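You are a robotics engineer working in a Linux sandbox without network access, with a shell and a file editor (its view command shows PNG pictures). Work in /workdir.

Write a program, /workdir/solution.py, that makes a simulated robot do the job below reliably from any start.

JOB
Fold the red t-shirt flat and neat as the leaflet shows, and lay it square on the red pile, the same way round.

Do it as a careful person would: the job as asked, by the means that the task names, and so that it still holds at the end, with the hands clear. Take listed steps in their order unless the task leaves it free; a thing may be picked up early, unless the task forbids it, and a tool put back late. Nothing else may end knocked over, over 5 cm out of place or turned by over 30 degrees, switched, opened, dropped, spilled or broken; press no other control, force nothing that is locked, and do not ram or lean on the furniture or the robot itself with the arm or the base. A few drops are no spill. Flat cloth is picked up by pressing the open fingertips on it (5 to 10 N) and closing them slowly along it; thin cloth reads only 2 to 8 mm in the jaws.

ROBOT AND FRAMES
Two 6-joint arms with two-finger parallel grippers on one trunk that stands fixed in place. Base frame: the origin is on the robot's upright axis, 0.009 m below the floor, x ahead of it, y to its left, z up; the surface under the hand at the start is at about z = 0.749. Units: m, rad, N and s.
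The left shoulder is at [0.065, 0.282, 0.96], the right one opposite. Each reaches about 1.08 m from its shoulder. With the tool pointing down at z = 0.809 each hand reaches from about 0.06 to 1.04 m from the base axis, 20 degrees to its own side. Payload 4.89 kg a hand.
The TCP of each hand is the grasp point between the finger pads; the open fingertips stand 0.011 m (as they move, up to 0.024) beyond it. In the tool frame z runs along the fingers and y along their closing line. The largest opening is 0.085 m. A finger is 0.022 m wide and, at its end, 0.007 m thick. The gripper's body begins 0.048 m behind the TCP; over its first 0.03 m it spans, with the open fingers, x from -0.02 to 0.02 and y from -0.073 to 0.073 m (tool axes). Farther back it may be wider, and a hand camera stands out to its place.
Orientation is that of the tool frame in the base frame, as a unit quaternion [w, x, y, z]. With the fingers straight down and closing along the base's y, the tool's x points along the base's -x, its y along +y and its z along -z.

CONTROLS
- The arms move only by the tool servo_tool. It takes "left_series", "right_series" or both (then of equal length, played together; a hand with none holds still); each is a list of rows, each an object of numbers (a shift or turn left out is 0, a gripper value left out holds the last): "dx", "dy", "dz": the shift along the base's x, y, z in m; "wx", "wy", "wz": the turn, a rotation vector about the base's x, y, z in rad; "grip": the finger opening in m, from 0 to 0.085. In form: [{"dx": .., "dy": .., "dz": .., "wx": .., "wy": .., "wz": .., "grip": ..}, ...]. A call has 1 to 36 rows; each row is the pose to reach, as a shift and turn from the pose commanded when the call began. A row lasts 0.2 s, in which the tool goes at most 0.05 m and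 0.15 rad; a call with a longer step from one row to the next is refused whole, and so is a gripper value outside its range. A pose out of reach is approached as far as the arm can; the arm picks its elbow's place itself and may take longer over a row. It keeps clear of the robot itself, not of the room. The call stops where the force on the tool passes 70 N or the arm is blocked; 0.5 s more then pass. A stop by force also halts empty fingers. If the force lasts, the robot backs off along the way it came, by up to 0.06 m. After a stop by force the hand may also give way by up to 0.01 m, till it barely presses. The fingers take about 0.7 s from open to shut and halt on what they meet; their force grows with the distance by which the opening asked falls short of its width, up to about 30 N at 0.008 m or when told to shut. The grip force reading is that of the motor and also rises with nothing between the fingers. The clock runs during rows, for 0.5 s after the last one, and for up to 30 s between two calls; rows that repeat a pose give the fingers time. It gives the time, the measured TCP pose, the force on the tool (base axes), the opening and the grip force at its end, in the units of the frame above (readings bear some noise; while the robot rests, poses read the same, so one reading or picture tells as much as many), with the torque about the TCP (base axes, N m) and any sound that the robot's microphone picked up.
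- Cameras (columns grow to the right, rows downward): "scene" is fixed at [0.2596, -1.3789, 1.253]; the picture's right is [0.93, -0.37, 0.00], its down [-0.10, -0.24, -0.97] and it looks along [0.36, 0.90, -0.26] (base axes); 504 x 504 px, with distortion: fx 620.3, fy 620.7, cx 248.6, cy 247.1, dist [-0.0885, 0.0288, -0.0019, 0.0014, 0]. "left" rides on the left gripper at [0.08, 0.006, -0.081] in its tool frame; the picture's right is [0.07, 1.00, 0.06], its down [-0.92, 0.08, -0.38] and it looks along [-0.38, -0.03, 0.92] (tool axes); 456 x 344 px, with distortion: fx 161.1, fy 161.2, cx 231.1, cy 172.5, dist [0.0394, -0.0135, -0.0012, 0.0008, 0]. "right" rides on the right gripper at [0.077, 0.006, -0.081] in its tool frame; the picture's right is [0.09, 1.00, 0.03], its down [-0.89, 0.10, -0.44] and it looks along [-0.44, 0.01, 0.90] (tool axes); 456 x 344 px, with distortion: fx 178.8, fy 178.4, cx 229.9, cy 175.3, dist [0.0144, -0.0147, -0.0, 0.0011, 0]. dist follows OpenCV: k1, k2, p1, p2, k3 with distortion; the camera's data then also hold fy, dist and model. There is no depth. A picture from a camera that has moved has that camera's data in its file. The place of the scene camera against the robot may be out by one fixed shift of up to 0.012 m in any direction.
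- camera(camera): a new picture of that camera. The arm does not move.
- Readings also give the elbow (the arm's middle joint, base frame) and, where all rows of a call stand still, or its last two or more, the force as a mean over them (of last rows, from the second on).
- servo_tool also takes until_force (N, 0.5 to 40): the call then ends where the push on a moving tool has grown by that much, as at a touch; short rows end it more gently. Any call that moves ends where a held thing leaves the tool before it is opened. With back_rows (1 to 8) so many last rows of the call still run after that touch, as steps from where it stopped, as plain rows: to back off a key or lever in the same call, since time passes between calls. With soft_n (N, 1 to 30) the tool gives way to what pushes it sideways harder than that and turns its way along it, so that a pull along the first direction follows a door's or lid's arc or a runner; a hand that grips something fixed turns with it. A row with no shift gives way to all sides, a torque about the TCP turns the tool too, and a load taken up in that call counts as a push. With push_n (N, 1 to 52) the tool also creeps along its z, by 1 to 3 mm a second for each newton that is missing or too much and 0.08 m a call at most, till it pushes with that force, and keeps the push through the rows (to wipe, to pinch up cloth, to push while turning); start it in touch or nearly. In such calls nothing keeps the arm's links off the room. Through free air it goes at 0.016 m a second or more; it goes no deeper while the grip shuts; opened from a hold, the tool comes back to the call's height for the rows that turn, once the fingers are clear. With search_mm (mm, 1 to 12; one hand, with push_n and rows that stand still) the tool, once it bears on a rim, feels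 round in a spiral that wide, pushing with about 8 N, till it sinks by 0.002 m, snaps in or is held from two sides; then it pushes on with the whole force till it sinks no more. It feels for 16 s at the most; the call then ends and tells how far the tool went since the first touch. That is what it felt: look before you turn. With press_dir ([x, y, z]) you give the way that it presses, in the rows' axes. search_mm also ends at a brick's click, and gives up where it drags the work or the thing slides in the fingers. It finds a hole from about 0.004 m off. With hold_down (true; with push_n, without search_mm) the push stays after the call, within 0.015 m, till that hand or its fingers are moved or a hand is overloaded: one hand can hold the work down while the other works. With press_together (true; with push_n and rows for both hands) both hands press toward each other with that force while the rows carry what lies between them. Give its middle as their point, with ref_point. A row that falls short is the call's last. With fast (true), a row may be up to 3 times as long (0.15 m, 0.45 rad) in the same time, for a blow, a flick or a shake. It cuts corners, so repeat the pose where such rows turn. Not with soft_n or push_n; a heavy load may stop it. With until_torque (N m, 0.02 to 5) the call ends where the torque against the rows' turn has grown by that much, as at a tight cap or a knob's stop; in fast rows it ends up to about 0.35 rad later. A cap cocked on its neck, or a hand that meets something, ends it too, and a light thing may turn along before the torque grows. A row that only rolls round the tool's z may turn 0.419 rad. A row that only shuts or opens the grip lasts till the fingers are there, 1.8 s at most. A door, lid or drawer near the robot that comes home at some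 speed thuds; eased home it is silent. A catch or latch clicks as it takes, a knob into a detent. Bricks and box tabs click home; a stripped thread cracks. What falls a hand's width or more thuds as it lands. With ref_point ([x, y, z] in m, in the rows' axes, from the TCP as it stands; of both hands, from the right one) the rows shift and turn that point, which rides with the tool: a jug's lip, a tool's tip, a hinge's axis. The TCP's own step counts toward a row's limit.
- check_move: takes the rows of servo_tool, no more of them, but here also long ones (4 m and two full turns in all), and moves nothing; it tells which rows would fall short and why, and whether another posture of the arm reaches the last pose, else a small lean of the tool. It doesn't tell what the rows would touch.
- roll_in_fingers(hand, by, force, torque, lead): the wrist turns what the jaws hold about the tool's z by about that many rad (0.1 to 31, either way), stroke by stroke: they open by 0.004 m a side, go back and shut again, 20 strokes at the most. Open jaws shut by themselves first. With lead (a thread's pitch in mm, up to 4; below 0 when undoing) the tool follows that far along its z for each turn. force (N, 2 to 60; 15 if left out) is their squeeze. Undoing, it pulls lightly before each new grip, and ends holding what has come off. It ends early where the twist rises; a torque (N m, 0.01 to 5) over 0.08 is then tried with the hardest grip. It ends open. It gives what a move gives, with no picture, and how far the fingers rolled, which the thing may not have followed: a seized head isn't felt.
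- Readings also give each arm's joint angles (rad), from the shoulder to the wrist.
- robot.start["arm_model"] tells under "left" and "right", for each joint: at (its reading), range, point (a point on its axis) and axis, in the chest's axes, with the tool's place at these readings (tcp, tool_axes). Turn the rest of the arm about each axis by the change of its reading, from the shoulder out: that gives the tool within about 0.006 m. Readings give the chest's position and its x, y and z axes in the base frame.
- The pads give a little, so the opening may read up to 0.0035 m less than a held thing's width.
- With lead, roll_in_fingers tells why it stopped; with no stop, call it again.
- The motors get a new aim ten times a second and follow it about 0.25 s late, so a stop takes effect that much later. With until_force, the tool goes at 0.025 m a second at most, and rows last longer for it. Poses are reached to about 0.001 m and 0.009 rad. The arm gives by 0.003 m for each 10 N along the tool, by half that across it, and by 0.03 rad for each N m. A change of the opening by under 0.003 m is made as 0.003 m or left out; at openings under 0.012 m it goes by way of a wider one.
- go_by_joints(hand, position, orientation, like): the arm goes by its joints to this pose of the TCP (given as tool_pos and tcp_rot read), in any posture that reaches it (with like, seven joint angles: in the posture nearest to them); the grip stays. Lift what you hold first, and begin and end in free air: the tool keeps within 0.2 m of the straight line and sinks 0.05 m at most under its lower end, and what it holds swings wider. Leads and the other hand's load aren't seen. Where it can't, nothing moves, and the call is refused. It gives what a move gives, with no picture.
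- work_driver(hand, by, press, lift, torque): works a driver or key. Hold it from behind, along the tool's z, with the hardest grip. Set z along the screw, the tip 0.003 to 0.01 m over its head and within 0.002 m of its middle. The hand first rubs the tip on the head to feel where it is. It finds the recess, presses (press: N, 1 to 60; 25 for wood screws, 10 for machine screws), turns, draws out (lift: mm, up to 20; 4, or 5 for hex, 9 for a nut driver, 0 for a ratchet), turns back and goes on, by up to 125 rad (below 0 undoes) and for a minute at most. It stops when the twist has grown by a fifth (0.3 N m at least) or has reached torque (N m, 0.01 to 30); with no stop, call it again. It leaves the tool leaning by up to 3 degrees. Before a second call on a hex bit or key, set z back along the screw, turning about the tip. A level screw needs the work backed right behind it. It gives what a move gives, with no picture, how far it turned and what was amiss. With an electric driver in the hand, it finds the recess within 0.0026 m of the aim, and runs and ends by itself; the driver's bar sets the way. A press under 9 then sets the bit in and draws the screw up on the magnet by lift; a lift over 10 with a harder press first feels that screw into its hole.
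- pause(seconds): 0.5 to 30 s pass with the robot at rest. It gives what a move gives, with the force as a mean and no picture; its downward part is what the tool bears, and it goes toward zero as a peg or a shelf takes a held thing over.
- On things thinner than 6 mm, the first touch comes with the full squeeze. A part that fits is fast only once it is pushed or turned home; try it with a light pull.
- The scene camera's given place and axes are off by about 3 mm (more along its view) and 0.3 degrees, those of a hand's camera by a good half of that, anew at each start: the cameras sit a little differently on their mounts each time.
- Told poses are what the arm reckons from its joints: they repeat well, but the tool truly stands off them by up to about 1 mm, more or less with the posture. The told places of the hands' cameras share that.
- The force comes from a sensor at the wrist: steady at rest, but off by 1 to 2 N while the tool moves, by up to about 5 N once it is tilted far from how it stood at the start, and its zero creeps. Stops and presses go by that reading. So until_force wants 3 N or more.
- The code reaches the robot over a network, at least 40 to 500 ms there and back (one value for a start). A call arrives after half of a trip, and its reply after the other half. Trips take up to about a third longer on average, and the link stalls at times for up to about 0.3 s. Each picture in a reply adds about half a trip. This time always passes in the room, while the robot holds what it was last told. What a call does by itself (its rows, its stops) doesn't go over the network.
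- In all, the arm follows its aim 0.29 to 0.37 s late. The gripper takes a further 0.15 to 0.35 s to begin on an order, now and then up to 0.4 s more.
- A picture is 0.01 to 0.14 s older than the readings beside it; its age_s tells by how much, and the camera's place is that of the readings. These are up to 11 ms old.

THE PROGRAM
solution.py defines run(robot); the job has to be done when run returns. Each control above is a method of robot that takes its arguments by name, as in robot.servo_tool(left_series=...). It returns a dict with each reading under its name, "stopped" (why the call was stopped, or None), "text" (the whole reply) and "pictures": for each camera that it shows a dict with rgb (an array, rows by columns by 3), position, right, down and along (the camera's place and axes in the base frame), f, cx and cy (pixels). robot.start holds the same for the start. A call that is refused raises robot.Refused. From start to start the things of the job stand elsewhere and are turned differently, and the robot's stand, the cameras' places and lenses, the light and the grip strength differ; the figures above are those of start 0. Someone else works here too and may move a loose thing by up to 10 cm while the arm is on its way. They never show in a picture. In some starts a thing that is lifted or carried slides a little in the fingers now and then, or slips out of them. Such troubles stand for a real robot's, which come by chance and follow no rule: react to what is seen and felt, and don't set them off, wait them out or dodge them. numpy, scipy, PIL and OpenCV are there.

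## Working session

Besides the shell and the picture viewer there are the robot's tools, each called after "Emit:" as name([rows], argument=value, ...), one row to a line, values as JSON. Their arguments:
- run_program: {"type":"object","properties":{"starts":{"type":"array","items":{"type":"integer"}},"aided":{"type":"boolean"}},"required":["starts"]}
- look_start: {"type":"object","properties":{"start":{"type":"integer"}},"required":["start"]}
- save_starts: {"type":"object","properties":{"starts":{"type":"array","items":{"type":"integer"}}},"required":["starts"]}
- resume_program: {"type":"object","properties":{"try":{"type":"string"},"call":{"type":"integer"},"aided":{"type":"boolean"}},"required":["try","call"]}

Start 0 reads:
time: 0.0
left_tool_pos: [0.6579, 0.3068, 1.0464]
left_tcp_rot: [0.0, 0.0, 1.0, -0.001]
left_ft_force: [0.0, 0.0, 0.0]
left_torque: [0.0, 0.0, 0.0]
left_width: 0.0853
left_finger_force: 0.0
left_joint angles: [-0.035, 0.264, 0.0, 1.518, 1.782, 1.569, -0.035]
left_elbow: [0.1709, 0.4169, 1.37]
right_tool_pos: [0.541, -0.1461, 1.0742]
right_tcp_rot: [0.0, 0.0, 1.0, 0.0]
right_ft_force: [0.0, 0.0, 0.0]
right_torque: [0.0, 0.0, 0.0]
right_width: 0.0853
right_finger_force: 0.0
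right_joint angles: [0.272, 0.12, 0.0, 1.62, 1.738, 1.571, 0.272]
right_elbow: [0.1069, -0.3999, 1.382]
chest position: [-0.0, -0.0, 0.9601]
chest axes: [[1.0, 0.0, 0.0], [0.0, 1.0, 0.0], [0.0, 0.0, 1.0]]
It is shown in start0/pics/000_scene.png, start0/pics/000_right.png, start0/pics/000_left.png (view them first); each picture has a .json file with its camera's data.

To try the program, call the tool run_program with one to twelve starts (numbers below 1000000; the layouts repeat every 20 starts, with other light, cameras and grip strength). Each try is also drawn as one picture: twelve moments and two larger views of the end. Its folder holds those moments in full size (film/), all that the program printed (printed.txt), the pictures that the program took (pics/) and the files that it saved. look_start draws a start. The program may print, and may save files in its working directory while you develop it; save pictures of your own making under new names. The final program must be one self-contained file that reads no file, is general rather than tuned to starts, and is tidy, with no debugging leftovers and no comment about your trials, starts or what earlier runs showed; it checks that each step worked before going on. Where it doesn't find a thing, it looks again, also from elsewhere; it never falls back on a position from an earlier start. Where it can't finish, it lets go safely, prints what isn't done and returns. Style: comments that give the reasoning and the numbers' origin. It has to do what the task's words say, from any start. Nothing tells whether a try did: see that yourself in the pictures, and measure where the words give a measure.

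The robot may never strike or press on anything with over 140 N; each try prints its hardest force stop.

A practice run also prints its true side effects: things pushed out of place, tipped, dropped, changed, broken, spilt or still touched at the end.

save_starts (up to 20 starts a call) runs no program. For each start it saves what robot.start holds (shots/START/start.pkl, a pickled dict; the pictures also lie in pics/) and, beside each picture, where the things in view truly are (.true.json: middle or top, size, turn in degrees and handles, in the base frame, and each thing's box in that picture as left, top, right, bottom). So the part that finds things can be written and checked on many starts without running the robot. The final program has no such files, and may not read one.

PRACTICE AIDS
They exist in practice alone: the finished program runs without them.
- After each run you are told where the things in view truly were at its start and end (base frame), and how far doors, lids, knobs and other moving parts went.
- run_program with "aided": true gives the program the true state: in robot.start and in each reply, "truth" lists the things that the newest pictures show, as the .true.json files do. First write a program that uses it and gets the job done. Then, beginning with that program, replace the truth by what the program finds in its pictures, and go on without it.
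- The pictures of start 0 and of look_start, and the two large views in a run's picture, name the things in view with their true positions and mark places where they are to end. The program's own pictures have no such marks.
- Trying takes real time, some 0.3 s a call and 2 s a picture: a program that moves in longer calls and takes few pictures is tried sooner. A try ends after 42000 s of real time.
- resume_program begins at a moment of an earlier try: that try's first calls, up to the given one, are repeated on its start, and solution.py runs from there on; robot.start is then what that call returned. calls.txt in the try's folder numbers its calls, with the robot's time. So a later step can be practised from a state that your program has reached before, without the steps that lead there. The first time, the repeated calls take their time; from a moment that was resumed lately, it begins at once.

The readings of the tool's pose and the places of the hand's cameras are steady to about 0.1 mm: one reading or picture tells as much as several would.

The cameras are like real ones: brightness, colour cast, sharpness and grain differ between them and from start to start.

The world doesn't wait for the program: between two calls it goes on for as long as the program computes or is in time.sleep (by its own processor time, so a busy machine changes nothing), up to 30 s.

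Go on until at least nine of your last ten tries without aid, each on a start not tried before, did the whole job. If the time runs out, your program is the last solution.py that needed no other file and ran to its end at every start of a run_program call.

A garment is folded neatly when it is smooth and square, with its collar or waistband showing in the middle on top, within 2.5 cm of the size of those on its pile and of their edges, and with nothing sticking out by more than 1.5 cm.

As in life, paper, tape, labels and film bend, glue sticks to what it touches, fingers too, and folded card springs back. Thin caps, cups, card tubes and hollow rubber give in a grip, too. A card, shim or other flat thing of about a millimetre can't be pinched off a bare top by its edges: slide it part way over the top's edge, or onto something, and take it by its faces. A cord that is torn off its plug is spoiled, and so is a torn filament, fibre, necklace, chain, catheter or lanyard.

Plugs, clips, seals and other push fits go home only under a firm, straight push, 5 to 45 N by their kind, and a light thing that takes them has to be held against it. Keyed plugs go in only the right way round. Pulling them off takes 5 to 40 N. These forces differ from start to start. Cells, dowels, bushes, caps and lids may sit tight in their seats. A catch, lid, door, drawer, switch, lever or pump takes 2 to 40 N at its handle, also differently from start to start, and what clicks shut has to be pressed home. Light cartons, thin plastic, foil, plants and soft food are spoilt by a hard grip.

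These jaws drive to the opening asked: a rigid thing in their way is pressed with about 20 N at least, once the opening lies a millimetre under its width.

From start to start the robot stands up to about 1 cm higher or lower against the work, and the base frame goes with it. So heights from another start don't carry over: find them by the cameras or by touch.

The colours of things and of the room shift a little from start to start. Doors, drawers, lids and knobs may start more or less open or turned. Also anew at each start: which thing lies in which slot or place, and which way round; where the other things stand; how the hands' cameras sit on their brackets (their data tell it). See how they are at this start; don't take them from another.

```bash
cd /workdir && ls -laR . | head -50 && cat start0/pics/*.json
```

```text
.:
total 16
drwxr-xr-x  4 agent agent 4096 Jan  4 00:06 .
drwxr-xr-x 22 root  root  4096 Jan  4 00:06 ..
drwxr-xr-x  2 agent agent 4096 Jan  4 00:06 pics
drwxr-xr-x  3 agent agent 4096 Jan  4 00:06 start0

./pics:
total 8
drwxr-xr-x 2 agent agent 4096 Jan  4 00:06 .
drwxr-xr-x 4 agent agent 4096 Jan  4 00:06 ..

./start0:
total 12
drwxr-xr-x 3 agent agent 4096 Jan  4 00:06 .
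drwxr-xr-x 4 agent agent 4096 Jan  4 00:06 ..
drwxr-xr-x 2 agent agent 4096 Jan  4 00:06 pics

./start0/pics:
total 768
drwxr-xr-x 2 agent agent   4096 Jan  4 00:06 .
drwxr-xr-x 3 agent agent   4096 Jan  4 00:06 ..
-rw-r--r-- 1 agent agent    279 Jan  1  1970 000_left.json
-rw-r--r-- 1 agent agent 198225 Jan  1  1970 000_left.png
-rw-r--r-- 1 agent agent    272 Jan  1  1970 000_right.json
-rw-r--r-- 1 agent agent 229166 Jan  1  1970 000_right.png
-rw-r--r-- 1 agent agent    273 Jan  1  1970 000_scene.json
-rw-r--r-- 1 agent agent 335843 Jan  1  1970 000_scene.png
{"position": [0.5768, 0.3117, 1.1275], "right": [-0.0648, 0.9959, -0.0616], "down": [0.9219, 0.0834, 0.3783], "along": [0.3819, -0.0322, -0.9236], "f": 161.1, "cx": 231.1, "cy": 172.5, "fy": 161.2, "dist": [0.0394, -0.0135, -0.0012, 0.0008, 0], "model": "radial", "age_s": 0.024}{"position": [0.4632, -0.1393, 1.155], "right": [-0.0915, 0.9954, -0.03], "down": [0.8915, 0.0954, 0.4429], "along": [0.4437, 0.0139, -0.8961], "f": 178.8, "cx": 229.9, "cy": 175.3, "fy": 178.4, "dist": [0.0144, -0.0147, -0.0, 0.0011, 0], "model": "radial", "age_s": 0.04}{"position": [0.2596, -1.3789, 1.253], "right": [0.9271, -0.3748, 0.0], "down": [-0.097, -0.24, -0.9659], "along": [0.362, 0.8955, -0.2589], "f": 620.3, "cx": 248.6, "cy": 247.1, "fy": 620.7, "dist": [-0.0885, 0.0288, -0.0019, 0.0014, 0], "model": "radial", "age_s": 0.129}
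```

View /workdir/start0/pics/000_scene.png

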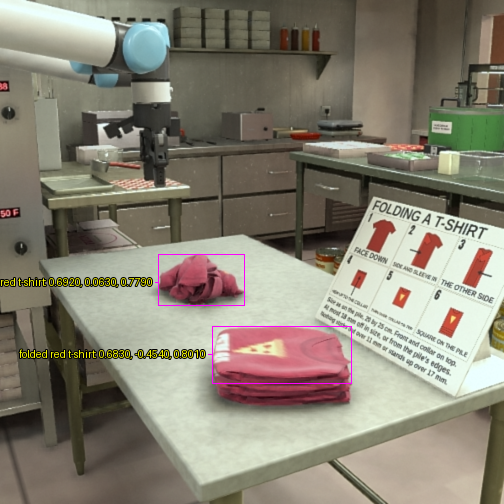

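View /workdir/start0/pics/000_right.png

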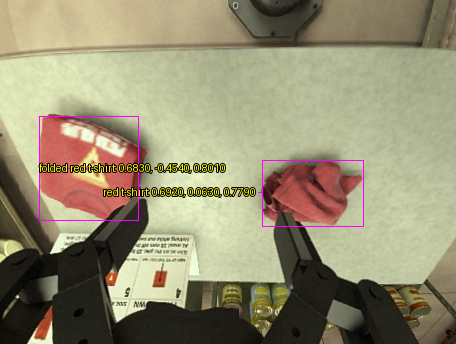

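View /workdir/start0/pics/000_left.png

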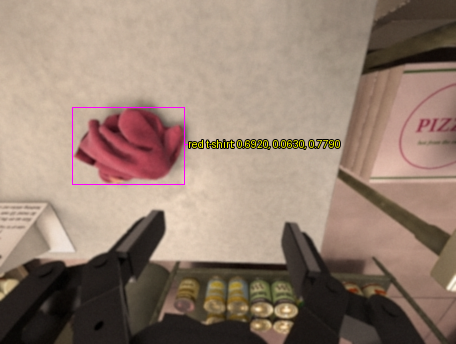

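Emit:
save_starts(starts=[0,1,2,3,4,5,6,7,8,9,10,11,12,13,14,15,16,17,18,19])

```text
shots/0: start.pkl, pics/000_scene.true.json, pics/000_right.true.json, pics/000_left.true.json
shots/1: start.pkl, pics/000_scene.true.json, pics/000_right.true.json, pics/000_left.true.json
shots/2: start.pkl, pics/000_scene.true.json, pics/000_right.true.json, pics/000_left.true.json
shots/3: start.pkl, pics/000_scene.true.json, pics/000_right.true.json, pics/000_left.true.json
shots/4: start.pkl, pics/000_scene.true.json, pics/000_right.true.json, pics/000_left.true.json
shots/5: start.pkl, pics/000_scene.true.json, pics/000_right.true.json, pics/000_left.true.json
shots/6: start.pkl, pics/000_scene.true.json, pics/000_right.true.json, pics/000_left.true.json
shots/7: start.pkl, pics/000_scene.true.json, pics/000_right.true.json, pics/000_left.true.json
shots/8: start.pkl, pics/000_scene.true.json, pics/000_right.true.json, pics/000_left.true.json
shots/9: start.pkl, pics/000_scene.true.json, pics/000_right.true.json, pics/000_left.true.json
shots/10: start.pkl, pics/000_scene.true.json, pics/000_right.true.json, pics/000_left.true.json
shots/11: start.pkl, pics/000_scene.true.json, pics/000_right.true.json, pics/000_left.true.json
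shots/12: start.pkl, pics/000_scene.true.json, pics/000_right.true.json, pics/000_left.true.json
shots/13: start.pkl, pics/000_scene.true.json, pics/000_right.true.json, pics/000_left.true.json
shots/14: start.pkl, pics/000_scene.true.json, pics/000_right.true.json, pics/000_left.true.json
shots/15: start.pkl, pics/000_scene.true.json, pics/000_right.true.json, pics/000_left.true.json
shots/16: start.pkl, pics/000_scene.true.json, pics/000_right.true.json, pics/000_left.true.json
shots/17: start.pkl, pics/000_scene.true.json, pics/000_right.true.json, pics/000_left.true.json
shots/18: start.pkl, pics/000_scene.true.json, pics/000_right.true.json, pics/000_left.true.json
shots/19: start.pkl, pics/000_scene.true.json, pics/000_right.true.json, pics/000_left.true.json
```

```bash
cd /workdir && nproc && free -g && python3 -c "import sys; print(sys.version)" && pip list 2>/dev/null; which gcc g++ cc clang rustc go; ls
```

```text
2
               total        used        free      shared  buff/cache   available
Mem:               3           0           3           0           0           3
Swap:              0           0           0
3.13.15 (main, Aug  5 2026, 12:25:43) [GCC 15.3.0]
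pics
shots
start0which: no gcc in (/usr/local/sbin:/usr/local/bin:/usr/sbin:/usr/bin:/sbin:/bin)
which: no g++ in (/usr/local/sbin:/usr/local/bin:/usr/sbin:/usr/bin:/sbin:/bin)
which: no cc in (/usr/local/sbin:/usr/local/bin:/usr/sbin:/usr/bin:/sbin:/bin)
which: no clang in (/usr/local/sbin:/usr/local/bin:/usr/sbin:/usr/bin:/sbin:/bin)
which: no rustc in (/usr/local/sbin:/usr/local/bin:/usr/sbin:/usr/bin:/sbin:/bin)
which: no go in (/usr/local/sbin:/usr/local/bin:/usr/sbin:/usr/bin:/sbin:/bin)
```

```bash
cd /workdir && python3 -c "
import numpy, scipy, cv2, PIL, pkgutil
print(numpy.__version__, scipy.__version__, cv2.__version__, PIL.__version__)
import site,os
print(os.listdir(site.getsitepackages()[0]))
import pickle
s=pickle.load(open('shots/0/start.pkl','rb'))
for k,v in s.items():
    if k!='pictures': print(k, v)
print({k:[kk for kk in v] for k,v in s['pictures'].items()})
"; for i in $(seq 0 19); do echo $i; cat shots/$i/pics/000_scene.true.json; echo; done
```

```text
2.3.5 1.16.1 4.12.0 12.3.0
['numpy.libs', 'mujoco', 'glfw', 'absl', 'numpy', 'mujoco.libs', 'pyopengl-3.1.10.dist-info', 'scipy', 'scipy-1.16.1.dist-info', 'pillow-12.3.0.dist-info', 'fsspec-2024.12.0.dist-info', 'fsspec', 'numpy-2.3.5.dist-info', 'importlib_resources', 'absl_py-2.2.2.dist-info', 'etils', 'glfw-2.10.0.dist-info', 'OpenGL', 'zipp', 'mujoco-3.10.0.dist-info', '__pycache__', 'PIL', 'pillow.libs', 'etils-1.12.0.dist-info', 'typing_extensions-4.15.0.dist-info', 'typing_extensions.py', 'importlib_resources-6.4.4.dist-info', 'zipp-3.21.0.dist-info', 'scipy.libs']
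stopped None
text time: 0.0
left_tool_pos: [0.6579, 0.3068, 1.0464]
left_tcp_rot: [0.0, 0.0, 1.0, -0.001]
left_ft_force: [0.0, 0.0, 0.0]
left_torque: [0.0, 0.0, 0.0]
left_width: 0.0853
left_finger_force: 0.0
left_joint angles: [-0.035, 0.264, 0.0, 1.518, 1.782, 1.569, -0.035]
left_elbow: [0.1709, 0.4169, 1.37]
right_tool_pos: [0.541, -0.1461, 1.0742]
right_tcp_rot: [0.0, 0.0, 1.0, 0.0]
right_ft_force: [0.0, 0.0, 0.0]
right_torque: [0.0, 0.0, 0.0]
right_width: 0.0853
right_finger_force: 0.0
right_joint angles: [0.272, 0.12, 0.0, 1.62, 1.738, 1.571, 0.272]
right_elbow: [0.1069, -0.3999, 1.382]
chest position: [-0.0, -0.0, 0.9601]
chest axes: [[1.0, 0.0, 0.0], [0.0, 1.0, 0.0], [0.0, 0.0, 1.0]]
time 0.0
left_tool_pos [0.6579, 0.3068, 1.0464]
left_tcp_rot [0.0, 0.0, 1.0, -0.001]
left_ft_force [0.0, 0.0, 0.0]
left_torque [0.0, 0.0, 0.0]
left_width 0.0853
left_finger_force 0.0
left_joint angles [-0.035, 0.264, 0.0, 1.518, 1.782, 1.569, -0.035]
left_elbow [0.1709, 0.4169, 1.37]
right_tool_pos [0.541, -0.1461, 1.0742]
right_tcp_rot [0.0, 0.0, 1.0, 0.0]
right_ft_force [0.0, 0.0, 0.0]
right_torque [0.0, 0.0, 0.0]
right_width 0.0853
right_finger_force 0.0
right_joint angles [0.272, 0.12, 0.0, 1.62, 1.738, 1.571, 0.272]
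right_elbow [0.1069, -0.3999, 1.382]
chest position [-0.0, -0.0, 0.9601]
chest axes [[1.0, 0.0, 0.0], [0.0, 1.0, 0.0], [0.0, 0.0, 1.0]]
arm_model {'left': {'at': [-0.03526, 0.26302, 0.0, 1.51879, 1.78128, 1.56975, -0.03543], 'range': [[-2.96706, 2.96706], [-1.65806, 1.95477], [0.0, 0.0], [0.03491, 2.86234], [-1.15192, 4.76475], [-2.96706, 2.96706], [-3.05433, 3.05433]], 'point': [[0.06, 0.42, 0.0], [0.0649, 0.2821, 0.0], [0.0649, 0.2821, 0.0], [0.1707, 0.4169, 0.4104], [0.5538, 0.4304, 0.3283], [0.5582, 0.3035, 0.3283], [0.6581, 0.3069, 0.2282]], 'axis': [[0.0, 0.0, -1.0], [-0.0352, 0.9994, 0.0], [0.0, 0.0, 0.0], [-0.0352, 0.9994, 0.0], [0.0352, -0.9994, 0.0], [0.9994, 0.0352, -0.0006], [0.0005, 0.0011, 1.0]], 'slides': [False, False, False, False, False, False, False], 'tcp': [0.658, 0.3067, 0.0862], 'tool_axes': [[-1.0, 0.0002, 0.0005], [0.0002, 1.0, -0.0011], [-0.0005, -0.0011, -1.0]]}, 'right': {'at': [0.27297, 0.1199, 0.0, 1.61932, 1.73852, 1.57062, 0.27279], 'range': [[-2.96706, 2.96706], [-1.65806, 1.95477], [0.0, 0.0], [0.03491, 2.86234], [-1.15192, 4.76475], [-2.96706, 2.96706], [-3.05433, 3.05433]], 'point': [[0.06, -0.42, 0.0], [0.0228, -0.2871, 0.0], [0.0228, -0.2871, 0.0], [0.107, -0.3996, 0.422], [0.4792, -0.2954, 0.3563], [0.4449, -0.1731, 0.3563], [0.5412, -0.1461, 0.2562]], 'axis': [[0.0, 0.0, 1.0], [-0.2696, 0.963, 0.0], [0.0, 0.0, 0.0], [-0.2696, 0.963, 0.0], [0.2696, -0.963, 0.0], [-0.963, -0.2696, 0.0006], [-0.0006, 0.0, -1.0]], 'slides': [False, False, False, False, False, False, False], 'tcp': [0.5411, -0.1461, 0.1141], 'tool_axes': [[-1.0, -0.0002, 0.0006], [-0.0002, 1.0, 0.0], [-0.0006, 0.0, -1.0]]}}
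{'scene': ['position', 'right', 'down', 'along', 'f', 'cx', 'cy', 'fy', 'dist', 'model', 'age_s', 'rgb'], 'right': ['position', 'right', 'down', 'along', 'f', 'cx', 'cy', 'fy', 'dist', 'model', 'age_s', 'rgb'], 'left': ['position', 'right', 'down', 'along', 'f', 'cx', 'cy', 'fy', 'dist', 'model', 'age_s', 'rgb']}
0
{"time_s": 0.0, "things": [{"name": "red t-shirt", "centre": [0.692, 0.063, 0.779], "corners": [[0.625, 0.178, 0.764], [0.657, -0.037, 0.762], [0.793, 0.0, 0.755], [0.717, 0.16, 0.758]], "top_z": 0.837, "own_corners": [[0.622, 0.102, 0.75], [0.674, 0.038, 0.753], [0.66, -0.017, 0.75], [0.66, 0.163, 0.75]], "lies_open": 0.18, "neck": [0.782, 0.015, 0.758], "box": [158, 254, 244, 305]}, {"name": "folded red t-shirt", "centre": [0.683, -0.454, 0.801], "size": [0.215, 0.244, 0.021], "yaw": -109.0, "tilt": 0, "foot_top_z": [0.79, 0.811], "box": [212, 326, 351, 383]}]}
1
{"time_s": 0.0, "things": [{"name": "red t-shirt", "centre": [0.685, -0.056, 0.77], "corners": [[0.594, 0.041, 0.755], [0.673, -0.161, 0.753], [0.797, -0.094, 0.746], [0.687, 0.045, 0.749]], "top_z": 0.828, "own_corners": [[0.608, -0.034, 0.742], [0.673, -0.084, 0.744], [0.671, -0.141, 0.741], [0.631, 0.035, 0.741]], "lies_open": 0.18, "neck": [0.784, -0.082, 0.749], "box": [141, 234, 241, 300]}, {"name": "folded red t-shirt", "centre": [0.613, -0.433, 0.792], "size": [0.215, 0.244, 0.021], "yaw": -81.0, "tilt": 0, "foot_top_z": [0.782, 0.802], "box": [125, 323, 301, 438]}, {"name": "folded red t-shirt", "centre": [0.62, -0.434, 0.771], "size": [0.215, 0.244, 0.021], "yaw": -80.0, "tilt": 0, "foot_top_z": [0.759, 0.783], "box": [127, 374, 301, 452]}, {"name": "folded red t-shirt", "centre": [0.625, -0.427, 0.75], "size": [0.215, 0.244, 0.021], "yaw": -83.0, "tilt": 0, "foot_top_z": [0.738, 0.762], "box":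 [144, 401, 300, 456]}]}
2
{"time_s": 0.0, "things": [{"name": "red t-shirt", "centre": [0.557, 0.053, 0.762], "corners": [[0.451, 0.134, 0.747], [0.562, -0.053, 0.744], [0.674, 0.033, 0.738], [0.543, 0.152, 0.741]], "top_z": 0.82, "own_corners": [[0.477, 0.062, 0.733], [0.55, 0.023, 0.736], [0.557, -0.034, 0.733], [0.489, 0.133, 0.733]], "lies_open": 0.18, "neck": [0.658, 0.042, 0.741], "box": [131, 243, 233, 295]}, {"name": "shirt leaflet", "centre": [0.795, -0.409, 0.864], "size": [0.42, 0.193, 0.265], "yaw": -91.0, "tilt": 0, "foot_top_z": [0.732, 0.997], "box": [297, 174, 527, 402]}]}
3
{"time_s": 0.0, "things": [{"name": "red t-shirt", "centre": [0.663, 0.012, 0.767], "corners": [[0.588, 0.123, 0.752], [0.633, -0.09, 0.75], [0.767, -0.044, 0.743], [0.681, 0.111, 0.746]], "top_z": 0.825, "own_corners": [[0.59, 0.046, 0.739], [0.646, -0.014, 0.741], [0.635, -0.07, 0.738], [0.624, 0.11, 0.738]], "lies_open": 0.18, "neck": [0.755, -0.03, 0.747], "box": [144, 278, 235, 327]}]}
4
{"time_s": 0.0, "things": [{"name": "red t-shirt", "centre": [0.583, -0.032, 0.761], "corners": [[0.491, 0.066, 0.746], [0.571, -0.137, 0.744], [0.695, -0.07, 0.737], [0.585, 0.069, 0.74]], "top_z": 0.819, "own_corners": [[0.506, -0.01, 0.732], [0.571, -0.06, 0.735], [0.569, -0.117, 0.732], [0.529, 0.059, 0.732]], "lies_open": 0.17, "neck": [0.682, -0.058, 0.74], "box": [191, 254, 295, 316]}, {"name": "folded red t-shirt", "centre": [0.522, -0.444, 0.783], "size": [0.215, 0.244, 0.021], "yaw": -60.0, "tilt": 0, "foot_top_z": [0.772, 0.793], "box": [115, 325, 325, 412]}, {"name": "shirt leaflet", "centre": [0.858, -0.415, 0.863], "size": [0.42, 0.193, 0.265], "yaw": -83.0, "tilt": 0, "foot_top_z": [0.731, 0.996], "box": [331, 178, 541, 462]}, {"name": "folded red t-shirt", "centre": [0.528, -0.449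, 0.762], "size": [0.215, 0.244, 0.021], "yaw": -59.0, "tilt": 0, "foot_top_z": [0.75, 0.774], "box": [116, 368, 326, 432]}, {"name": "folded red t-shirt", "centre": [0.53, -0.441, 0.741], "size": [0.215, 0.244, 0.021], "yaw": -62.0, "tilt": 0, "foot_top_z": [0.729, 0.753], "box": [121, 384, 326, 443]}]}
5
{"time_s": 0.0, "things": [{"name": "red t-shirt", "centre": [0.678, 0.024, 0.775], "corners": [[0.586, 0.121, 0.76], [0.666, -0.082, 0.758], [0.791, -0.013, 0.751], [0.679, 0.125, 0.755]], "top_z": 0.833, "own_corners": [[0.6, 0.046, 0.747], [0.666, -0.004, 0.75], [0.665, -0.061, 0.746], [0.624, 0.114, 0.746]], "lies_open": 0.18, "neck": [0.777, -0.002, 0.755], "box": [135, 270, 224, 317]}, {"name": "folded red t-shirt", "centre": [0.621, -0.402, 0.797], "size": [0.215, 0.244, 0.021], "yaw": -122.0, "tilt": 0, "foot_top_z": [0.787, 0.808], "box": [211, 321, 344, 377]}, {"name": "folded red t-shirt", "centre": [0.62, -0.405, 0.776], "size": [0.215, 0.244, 0.021], "yaw": -121.0, "tilt": 0, "foot_top_z": [0.764, 0.788], "box": [211, 355, 343, 390]}, {"name": "folded red t-shirt", "centre": [0.628, -0.403, 0.756], "size": [0.215, 0.244, 0.021], "yaw": -123.0, "tilt": 0, "foot_top_z": [0.744, 0.768], "box": [214, 374, 343, 398]}]}
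6
{"time_s": 0.0, "things": [{"name": "red t-shirt", "centre": [0.746, 0.104, 0.775], "corners": [[0.703, 0.231, 0.76], [0.69, 0.013, 0.758], [0.832, 0.022, 0.751], [0.789, 0.195, 0.755]], "top_z": 0.833, "own_corners": [[0.684, 0.157, 0.747], [0.723, 0.083, 0.75], [0.697, 0.032, 0.746], [0.735, 0.209, 0.746]], "lies_open": 0.18, "neck": [0.824, 0.039, 0.755], "box": [139, 255, 228, 309]}, {"name": "folded red t-shirt", "centre": [0.658, -0.318, 0.797], "size": [0.215, 0.244, 0.021], "yaw": -103.0, "tilt": 0, "foot_top_z": [0.787, 0.808], "box": [215, 315, 372, 397]}, {"name": "folded red t-shirt", "centre": [0.659, -0.333, 0.776], "size": [0.215, 0.244, 0.021], "yaw": -102.0, "tilt": 0, "foot_top_z": [0.764, 0.788], "box": [216, 353, 372, 411]}, {"name": "folded red t-shirt", "centre": [0.665, -0.329, 0.756], "size": [0.215, 0.244, 0.021], "yaw": -104.0, "tilt": 0, "foot_top_z": [0.744, 0.768], "box": [218, 361, 371, 417]}]}
7
{"time_s": 0.0, "things": [{"name": "red t-shirt", "centre": [0.853, -0.213, 0.766], "corners": [[0.868, -0.08, 0.751], [0.765, -0.272, 0.749], [0.896, -0.324, 0.742], [0.931, -0.15, 0.745]], "top_z": 0.824, "own_corners": [[0.82, -0.14, 0.737], [0.824, -0.222, 0.74], [0.779, -0.258, 0.737], [0.887, -0.114, 0.737]], "lies_open": 0.18, "neck": [0.896, -0.306, 0.745], "box": [192, 243, 266, 286]}, {"name": "folded red t-shirt", "centre": [0.529, -0.576, 0.788], "size": [0.215, 0.244, 0.021], "yaw": -113.0, "tilt": 0, "foot_top_z": [0.777, 0.798], "box": [243, 302, 368, 360]}, {"name": "folded red t-shirt", "centre": [0.533, -0.582, 0.767], "size": [0.215, 0.244, 0.021], "yaw": -112.0, "tilt": 0, "foot_top_z": [0.755, 0.779], "box": [245, 334, 369, 370]}, {"name": "folded red t-shirt", "centre": [0.542, -0.577, 0.746], "size": [0.215, 0.244, 0.021],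 "yaw": -115.0, "tilt": 0, "foot_top_z": [0.734, 0.758], "box": [245, 341, 368, 376]}]}
8
{"time_s": 0.0, "things": [{"name": "red t-shirt", "centre": [0.624, 0.07, 0.765], "corners": [[0.501, 0.122, 0.75], [0.656, -0.031, 0.748], [0.743, 0.08, 0.741], [0.585, 0.163, 0.745]], "top_z": 0.823, "own_corners": [[0.544, 0.059, 0.737], [0.625, 0.039, 0.74], [0.646, -0.014, 0.736], [0.539, 0.131, 0.736]], "lies_open": 0.18, "neck": [0.725, 0.085, 0.745], "box": [126, 264, 231, 317]}, {"name": "folded red t-shirt", "centre": [0.632, -0.452, 0.787], "size": [0.215, 0.244, 0.021], "yaw": -72.0, "tilt": 0, "foot_top_z": [0.777, 0.798], "box": [293, 334, 435, 419]}, {"name": "shirt leaflet", "centre": [0.913, -0.302, 0.868], "size": [0.42, 0.193, 0.265], "yaw": -91.0, "tilt": 0, "foot_top_z": [0.735, 1.001], "box": [291, 182, 504, 372]}, {"name": "folded red t-shirt", "centre": [0.639, -0.453, 0.766], "size": [0.215, 0.244, 0.021], "yaw": -71.0, "tilt": 0, "foot_top_z": [0.754, 0.778], "box": [296, 368, 436, 431]}, {"name": "folded red t-shirt", "centre": [0.643, -0.444, 0.746], "size": [0.215, 0.244, 0.021], "yaw": -74.0, "tilt": 0, "foot_top_z": [0.734, 0.758], "box": [293, 379, 433, 439]}]}
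9
{"time_s": 0.0, "things": [{"name": "red t-shirt", "centre": [0.675, -0.092, 0.764], "corners": [[0.621, 0.03, 0.749], [0.629, -0.188, 0.747], [0.769, -0.165, 0.74], [0.71, 0.002, 0.743]], "top_z": 0.822, "own_corners": [[0.609, -0.046, 0.736], [0.655, -0.115, 0.739], [0.634, -0.168, 0.735], [0.654, 0.011, 0.735]], "lies_open": 0.18, "neck": [0.76, -0.15, 0.744], "box": [151, 293, 249, 346]}, {"name": "folded red t-shirt", "centre": [0.549, -0.517, 0.786], "size": [0.215, 0.244, 0.021], "yaw": -108.0, "tilt": 0, "foot_top_z": [0.776, 0.796], "box": [225, 351, 383, 412]}, {"name": "shirt leaflet", "centre": [0.88, -0.494, 0.867], "size": [0.42, 0.193, 0.265], "yaw": -86.0, "tilt": 0, "foot_top_z": [0.734, 1.0], "box": [288, 220, 507, 393]}, {"name": "folded red t-shirt", "centre": [0.549, -0.532, 0.765], "size": [0.215, 0.244, 0.021], "yaw": -107.0, "tilt": 0, "foot_top_z": [0.753, 0.777], "box": [226, 379, 384, 426]}, {"name": "folded red t-shirt", "centre": [0.556, -0.526, 0.745], "size": [0.215, 0.244, 0.021], "yaw": -110.0, "tilt": 0, "foot_top_z": [0.733, 0.756], "box": [228, 390, 384, 435]}]}
10
{"time_s": 0.0, "things": [{"name": "red t-shirt", "centre": [0.592, 0.119, 0.77], "corners": [[0.496, 0.213, 0.755], [0.584, 0.013, 0.753], [0.705, 0.085, 0.746], [0.59, 0.22, 0.75]], "top_z": 0.828, "own_corners": [[0.513, 0.138, 0.742], [0.581, 0.09, 0.745], [0.581, 0.033, 0.742], [0.535, 0.207, 0.742]], "lies_open": 0.18, "neck": [0.691, 0.097, 0.75], "box": [189, 255, 269, 300]}, {"name": "folded red t-shirt", "centre": [0.51, -0.225, 0.792], "size": [0.215, 0.244, 0.021], "yaw": -121.0, "tilt": 0, "foot_top_z": [0.782, 0.803], "box": [195, 302, 297, 347]}, {"name": "folded red t-shirt", "centre": [0.508, -0.229, 0.771], "size": [0.215, 0.244, 0.021], "yaw": -120.0, "tilt":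 0, "foot_top_z": [0.76, 0.783], "box": [194, 323, 296, 355]}, {"name": "folded red t-shirt", "centre": [0.516, -0.226, 0.751], "size": [0.215, 0.244, 0.021], "yaw": -122.0, "tilt": 0, "foot_top_z": [0.739, 0.763], "box": [197, 328, 299, 363]}, {"name": "shirt leaflet", "centre": [0.82, -0.272, 0.873], "size": [0.42, 0.193, 0.265], "yaw": -92.0, "tilt": 0, "foot_top_z": [0.74, 1.006], "box": [298, 208, 445, 374]}]}
11
{"time_s": 0.0, "things": [{"name": "red t-shirt", "centre": [0.734, -0.042, 0.779], "corners": [[0.66, 0.069, 0.764], [0.704, -0.144, 0.762], [0.838, -0.099, 0.755], [0.753, 0.057, 0.758]], "top_z": 0.837, "own_corners": [[0.661, -0.007, 0.75], [0.717, -0.068, 0.753], [0.706, -0.124, 0.75], [0.696, 0.056, 0.75]], "lies_open": 0.18, "neck": [0.826, -0.085, 0.758], "box": [194, 252, 273, 297]}, {"name": "folded red t-shirt", "centre": [0.667, -0.523, 0.8], "size": [0.215, 0.244, 0.021], "yaw": -79.0, "tilt": 0, "foot_top_z": [0.79, 0.811], "box": [261, 316, 378, 376]}, {"name": "folded red t-shirt", "centre": [0.673, -0.524, 0.78], "size": [0.215, 0.244, 0.021], "yaw": -78.0, "tilt": 0, "foot_top_z": [0.768, 0.791], "box": [262, 347, 379, 385]}, {"name": "folded red t-shirt", "centre": [0.678, -0.517, 0.759], "size": [0.215, 0.244, 0.021], "yaw": -80.0, "tilt": 0, "foot_top_z": [0.747, 0.771], "box": [262, 355, 378, 391]}]}
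12
{"time_s": 0.0, "things": [{"name": "red t-shirt", "centre": [0.638, -0.065, 0.765], "corners": [[0.542, 0.029, 0.75], [0.63, -0.171, 0.748], [0.751, -0.098, 0.742], [0.635, 0.036, 0.745]], "top_z": 0.823, "own_corners": [[0.559, -0.046, 0.737], [0.627, -0.093, 0.74], [0.627, -0.15, 0.737], [0.58, 0.023, 0.737]], "lies_open": 0.18, "neck": [0.737, -0.087, 0.745], "box": [122, 272, 212, 313]}, {"name": "folded red t-shirt", "centre": [0.46, -0.551, 0.787], "size": [0.215, 0.244, 0.021], "yaw": -99.0, "tilt": 0, "foot_top_z": [0.777, 0.798], "box": [199, 324, 357, 386]}, {"name": "folded red t-shirt", "centre": [0.461, -0.559, 0.767], "size": [0.215, 0.244, 0.021], "yaw": -98.0, "tilt": 0, "foot_top_z": [0.755, 0.778], "box": [200, 357, 358, 401]}, {"name": "folded red t-shirt", "centre": [0.467, -0.556, 0.746], "size": [0.215, 0.244, 0.021], "yaw": -100.0, "tilt": 0, "foot_top_z": [0.734, 0.758], "box": [201, 367, 357, 410]}, {"name": "shirt leaflet", "centre": [0.797, -0.592, 0.868], "size": [0.42, 0.193, 0.265], "yaw": -89.0, "tilt": 0, "foot_top_z": [0.736, 1.001], "box": [277, 210, 485, 367]}]}
13
{"time_s": 0.0, "things": [{"name": "red t-shirt", "centre": [0.687, 0.023, 0.762], "corners": [[0.629, 0.143, 0.747], [0.643, -0.074, 0.745], [0.782, -0.048, 0.738], [0.719, 0.118, 0.741]], "top_z": 0.82, "own_corners": [[0.62, 0.067, 0.733], [0.667, -0.001, 0.736], [0.648, -0.055, 0.733], [0.663, 0.125, 0.733]], "lies_open": 0.17, "neck": [0.773, -0.033, 0.741], "box": [136, 274, 222, 323]}, {"name": "folded red t-shirt", "centre": [0.602, -0.456, 0.784], "size": [0.215, 0.244, 0.021], "yaw": -93.0, "tilt": 0, "foot_top_z": [0.773, 0.794], "box": [178, 337, 356, 416]}, {"name": "folded red t-shirt", "centre": [0.607, -0.463, 0.763], "size": [0.215, 0.244, 0.021], "yaw":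 -92.0, "tilt": 0, "foot_top_z": [0.751, 0.775], "box": [179, 373, 358, 433]}, {"name": "folded red t-shirt", "centre": [0.61, -0.459, 0.742], "size": [0.215, 0.244, 0.021], "yaw": -95.0, "tilt": 0, "foot_top_z": [0.73, 0.754], "box": [182, 385, 357, 442]}, {"name": "shirt leaflet", "centre": [0.987, -0.432, 0.865], "size": [0.42, 0.193, 0.265], "yaw": -92.0, "tilt": 0, "foot_top_z": [0.732, 0.997], "box": [300, 208, 516, 390]}]}
14
{"time_s": 0.0, "things": [{"name": "red t-shirt", "centre": [0.685, 0.025, 0.772], "corners": [[0.561, 0.074, 0.757], [0.72, -0.075, 0.755], [0.803, 0.039, 0.748], [0.644, 0.117, 0.751]], "top_z": 0.83, "own_corners": [[0.606, 0.012, 0.744], [0.687, -0.005, 0.746], [0.709, -0.058, 0.743], [0.598, 0.084, 0.743]], "lies_open": 0.18, "neck": [0.786, 0.044, 0.751], "box": [129, 281, 224, 327]}, {"name": "folded red t-shirt", "centre": [0.568, -0.361, 0.794], "size": [0.215, 0.244, 0.021], "yaw": -100.0, "tilt": 0, "foot_top_z": [0.783, 0.804], "box": [204, 327, 357, 398]}, {"name": "folded red t-shirt", "centre": [0.569, -0.376, 0.773], "size": [0.215, 0.244, 0.021], "yaw": -99.0, "tilt": 0, "foot_top_z": [0.761, 0.785], "box": [206, 365, 357, 411]}, {"name": "folded red t-shirt", "centre": [0.576, -0.371, 0.752], "size": [0.215, 0.244, 0.021], "yaw": -101.0, "tilt": 0, "foot_top_z": [0.74, 0.764], "box": [207, 373, 356, 419]}]}
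15
{"time_s": 0.0, "things": [{"name": "red t-shirt", "centre": [0.64, 0.009, 0.763], "corners": [[0.539, 0.096, 0.748], [0.639, -0.097, 0.746], [0.756, -0.018, 0.739], [0.632, 0.109, 0.742]], "top_z": 0.821, "own_corners": [[0.561, 0.023, 0.735], [0.631, -0.02, 0.737], [0.635, -0.077, 0.734], [0.578, 0.093, 0.734]], "lies_open": 0.18, "neck": [0.741, -0.007, 0.743], "box": [187, 263, 269, 307]}, {"name": "folded red t-shirt", "centre": [0.52, -0.464, 0.785], "size": [0.215, 0.244, 0.021], "yaw": -111.0, "tilt": 0, "foot_top_z": [0.775, 0.795], "box": [243, 331, 357, 384]}, {"name": "folded red t-shirt", "centre": [0.52, -0.473, 0.764], "size": [0.215, 0.244, 0.021], "yaw": -110.0, "tilt": 0, "foot_top_z": [0.752, 0.776], "box": [242, 351, 357, 394]}, {"name": "shirt leaflet", "centre": [0.824, -0.36, 0.866], "size": [0.42, 0.193, 0.265], "yaw": -95.0, "tilt": 0, "foot_top_z": [0.733, 0.999], "box": [290, 209, 444, 369]}, {"name": "folded red t-shirt", "centre": [0.527, -0.468, 0.743], "size": [0.215, 0.244, 0.021], "yaw": -112.0, "tilt": 0, "foot_top_z": [0.732, 0.755], "box": [248, 375, 357, 400]}]}
16
{"time_s": 0.0, "things": [{"name": "red t-shirt", "centre": [0.644, -0.017, 0.762], "corners": [[0.54, 0.067, 0.747], [0.646, -0.124, 0.745], [0.76, -0.041, 0.738], [0.632, 0.083, 0.741]], "top_z": 0.82, "own_corners": [[0.564, -0.006, 0.734], [0.636, -0.047, 0.736], [0.641, -0.104, 0.733], [0.579, 0.065, 0.733]], "lies_open": 0.18, "neck": [0.745, -0.031, 0.741], "box": [161, 258, 260, 316]}, {"name": "folded red t-shirt", "centre": [0.599, -0.505, 0.784], "size": [0.215, 0.244, 0.021], "yaw": -74.0, "tilt": 0, "foot_top_z": [0.773, 0.794], "box": [197, 356, 386, 481]}, {"name": "shirt leaflet", "centre": [0.901, -0.367, 0.865], "size": [0.42, 0.193, 0.265], "yaw": -81.0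, "tilt": 0, "foot_top_z": [0.732, 0.997], "box": [288, 193, 515, 424]}, {"name": "folded red t-shirt", "centre": [0.606, -0.505, 0.763], "size": [0.215, 0.244, 0.021], "yaw": -73.0, "tilt": 0, "foot_top_z": [0.751, 0.775], "box": [200, 416, 387, 496]}, {"name": "folded red t-shirt", "centre": [0.61, -0.497, 0.742], "size": [0.215, 0.244, 0.021], "yaw": -75.0, "tilt": 0, "foot_top_z": [0.73, 0.754], "box": [202, 426, 384, 501]}]}
17
{"time_s": 0.0, "things": [{"name": "red t-shirt", "centre": [0.586, 0.015, 0.779], "corners": [[0.506, 0.123, 0.764], [0.561, -0.088, 0.762], [0.693, -0.036, 0.755], [0.599, 0.115, 0.758]], "top_z": 0.837, "own_corners": [[0.511, 0.046, 0.751], [0.57, -0.011, 0.753], [0.562, -0.068, 0.75], [0.543, 0.111, 0.75]], "lies_open": 0.18, "neck": [0.68, -0.023, 0.759], "box": [152, 260, 247, 318]}, {"name": "folded red t-shirt", "centre": [0.582, -0.443, 0.801], "size": [0.215, 0.244, 0.021], "yaw": -100.0, "tilt": 0, "foot_top_z": [0.791, 0.811], "box": [230, 341, 377, 419]}, {"name": "shirt leaflet", "centre": [0.886, -0.371, 0.882], "size": [0.42, 0.193, 0.265], "yaw": -90.0, "tilt": 0, "foot_top_z": [0.749, 1.015], "box": [307, 194, 509, 406]}, {"name": "folded red t-shirt", "centre": [0.584, -0.458, 0.78], "size": [0.215, 0.244, 0.021], "yaw": -99.0, "tilt": 0, "foot_top_z": [0.768, 0.792], "box": [230, 370, 376, 432]}, {"name": "folded red t-shirt", "centre": [0.59, -0.452, 0.76], "size": [0.215, 0.244, 0.021], "yaw": -102.0, "tilt": 0, "foot_top_z": [0.748, 0.771], "box": [237, 397, 376, 437]}]}
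18
{"time_s": 0.0, "things": [{"name": "red t-shirt", "centre": [0.912, -0.069, 0.778], "corners": [[0.925, 0.064, 0.763], [0.825, -0.129, 0.761], [0.957, -0.179, 0.754], [0.989, -0.004, 0.758]], "top_z": 0.836, "own_corners": [[0.878, 0.004, 0.75], [0.883, -0.079, 0.753], [0.839, -0.115, 0.75], [0.945, 0.031, 0.75]], "lies_open": 0.18, "neck": [0.957, -0.161, 0.758], "box": [51, 317, 169, 438]}, {"name": "folded red t-shirt", "centre": [0.48, -0.313, 0.8], "size": [0.215, 0.244, 0.021], "yaw": -141.0, "tilt": 0, "foot_top_z": [0.79, 0.811], "box": [234, 237, 361, 288]}, {"name": "folded red t-shirt", "centre": [0.475, -0.32, 0.779], "size": [0.215, 0.244, 0.021], "yaw": -140.0, "tilt": 0, "foot_top_z": [0.768, 0.791], "box": [236, 259, 361, 296]}, {"name": "folded red t-shirt", "centre": [0.482, -0.322, 0.759], "size": [0.215, 0.244, 0.021], "yaw": -143.0, "tilt": 0, "foot_top_z": [0.747, 0.771], "box": [232, 271, 358, 306]}, {"name": "shirt leaflet", "centre": [0.745, -0.518, 0.881], "size": [0.42, 0.193, 0.265], "yaw": -137.0, "tilt": 0, "foot_top_z": [0.748, 1.014], "box": [67, 138, 239, 310]}]}
19
{"time_s": 0.0, "things": [{"name": "red t-shirt", "centre": [0.982, 0.034, 0.777], "corners": [[0.944, 0.162, 0.762], [0.924, -0.055, 0.76], [1.066, -0.051, 0.753], [1.029, 0.122, 0.756]], "top_z": 0.835, "own_corners": [[0.923, 0.088, 0.749], [0.959, 0.014, 0.751], [0.932, -0.037, 0.748], [0.975, 0.138, 0.748]], "lies_open": 0.18, "neck": [1.058, -0.035, 0.757], "box": [149, 256, 230, 305]}, {"name": "folded red t-shirt", "centre": [0.893, -0.518, 0.799], "size": [0.215, 0.244, 0.021], "yaw": -76.0, "tilt": 0, "foot_top_z": [0.789, 0.809], "box": [140, 332, 332, 410]}]}
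```

```bash
cd /workdir && mkdir -p v && python3 -c "
import cv2, numpy as np
for k in range(0,20,6):
    ims=[cv2.imread(f'shots/{i}/pics/000_scene.png') for i in range(k,min(k+6,20))]
    print([i.shape for i in ims])
    ims=[cv2.resize(i,(600,600),interpolation=cv2.INTER_CUBIC) for i in ims]
    while len(ims)<6: ims.append(ims[0]*0)
    cv2.imwrite(f'v/sc{k}.png',np.vstack([np.hstack(ims[:3]),np.hstack(ims[3:])]))
im=cv2.imread('shots/0/pics/000_scene.png')
cv2.imwrite('v/leaf.png',cv2.resize(im[180:420,200:504],None,fx=4,fy=4,interpolation=cv2.INTER_CUBIC))
"
```

```text
[(504, 504, 3), (504, 504, 3), (504, 504, 3), (504, 504, 3), (504, 504, 3), (504, 504, 3)]
[(504, 504, 3), (504, 504, 3), (504, 504, 3), (504, 504, 3), (504, 504, 3), (504, 504, 3)]
[(504, 504, 3), (504, 504, 3), (504, 504, 3), (504, 504, 3), (504, 504, 3), (504, 504, 3)]
[(504, 504, 3), (504, 504, 3)]
```

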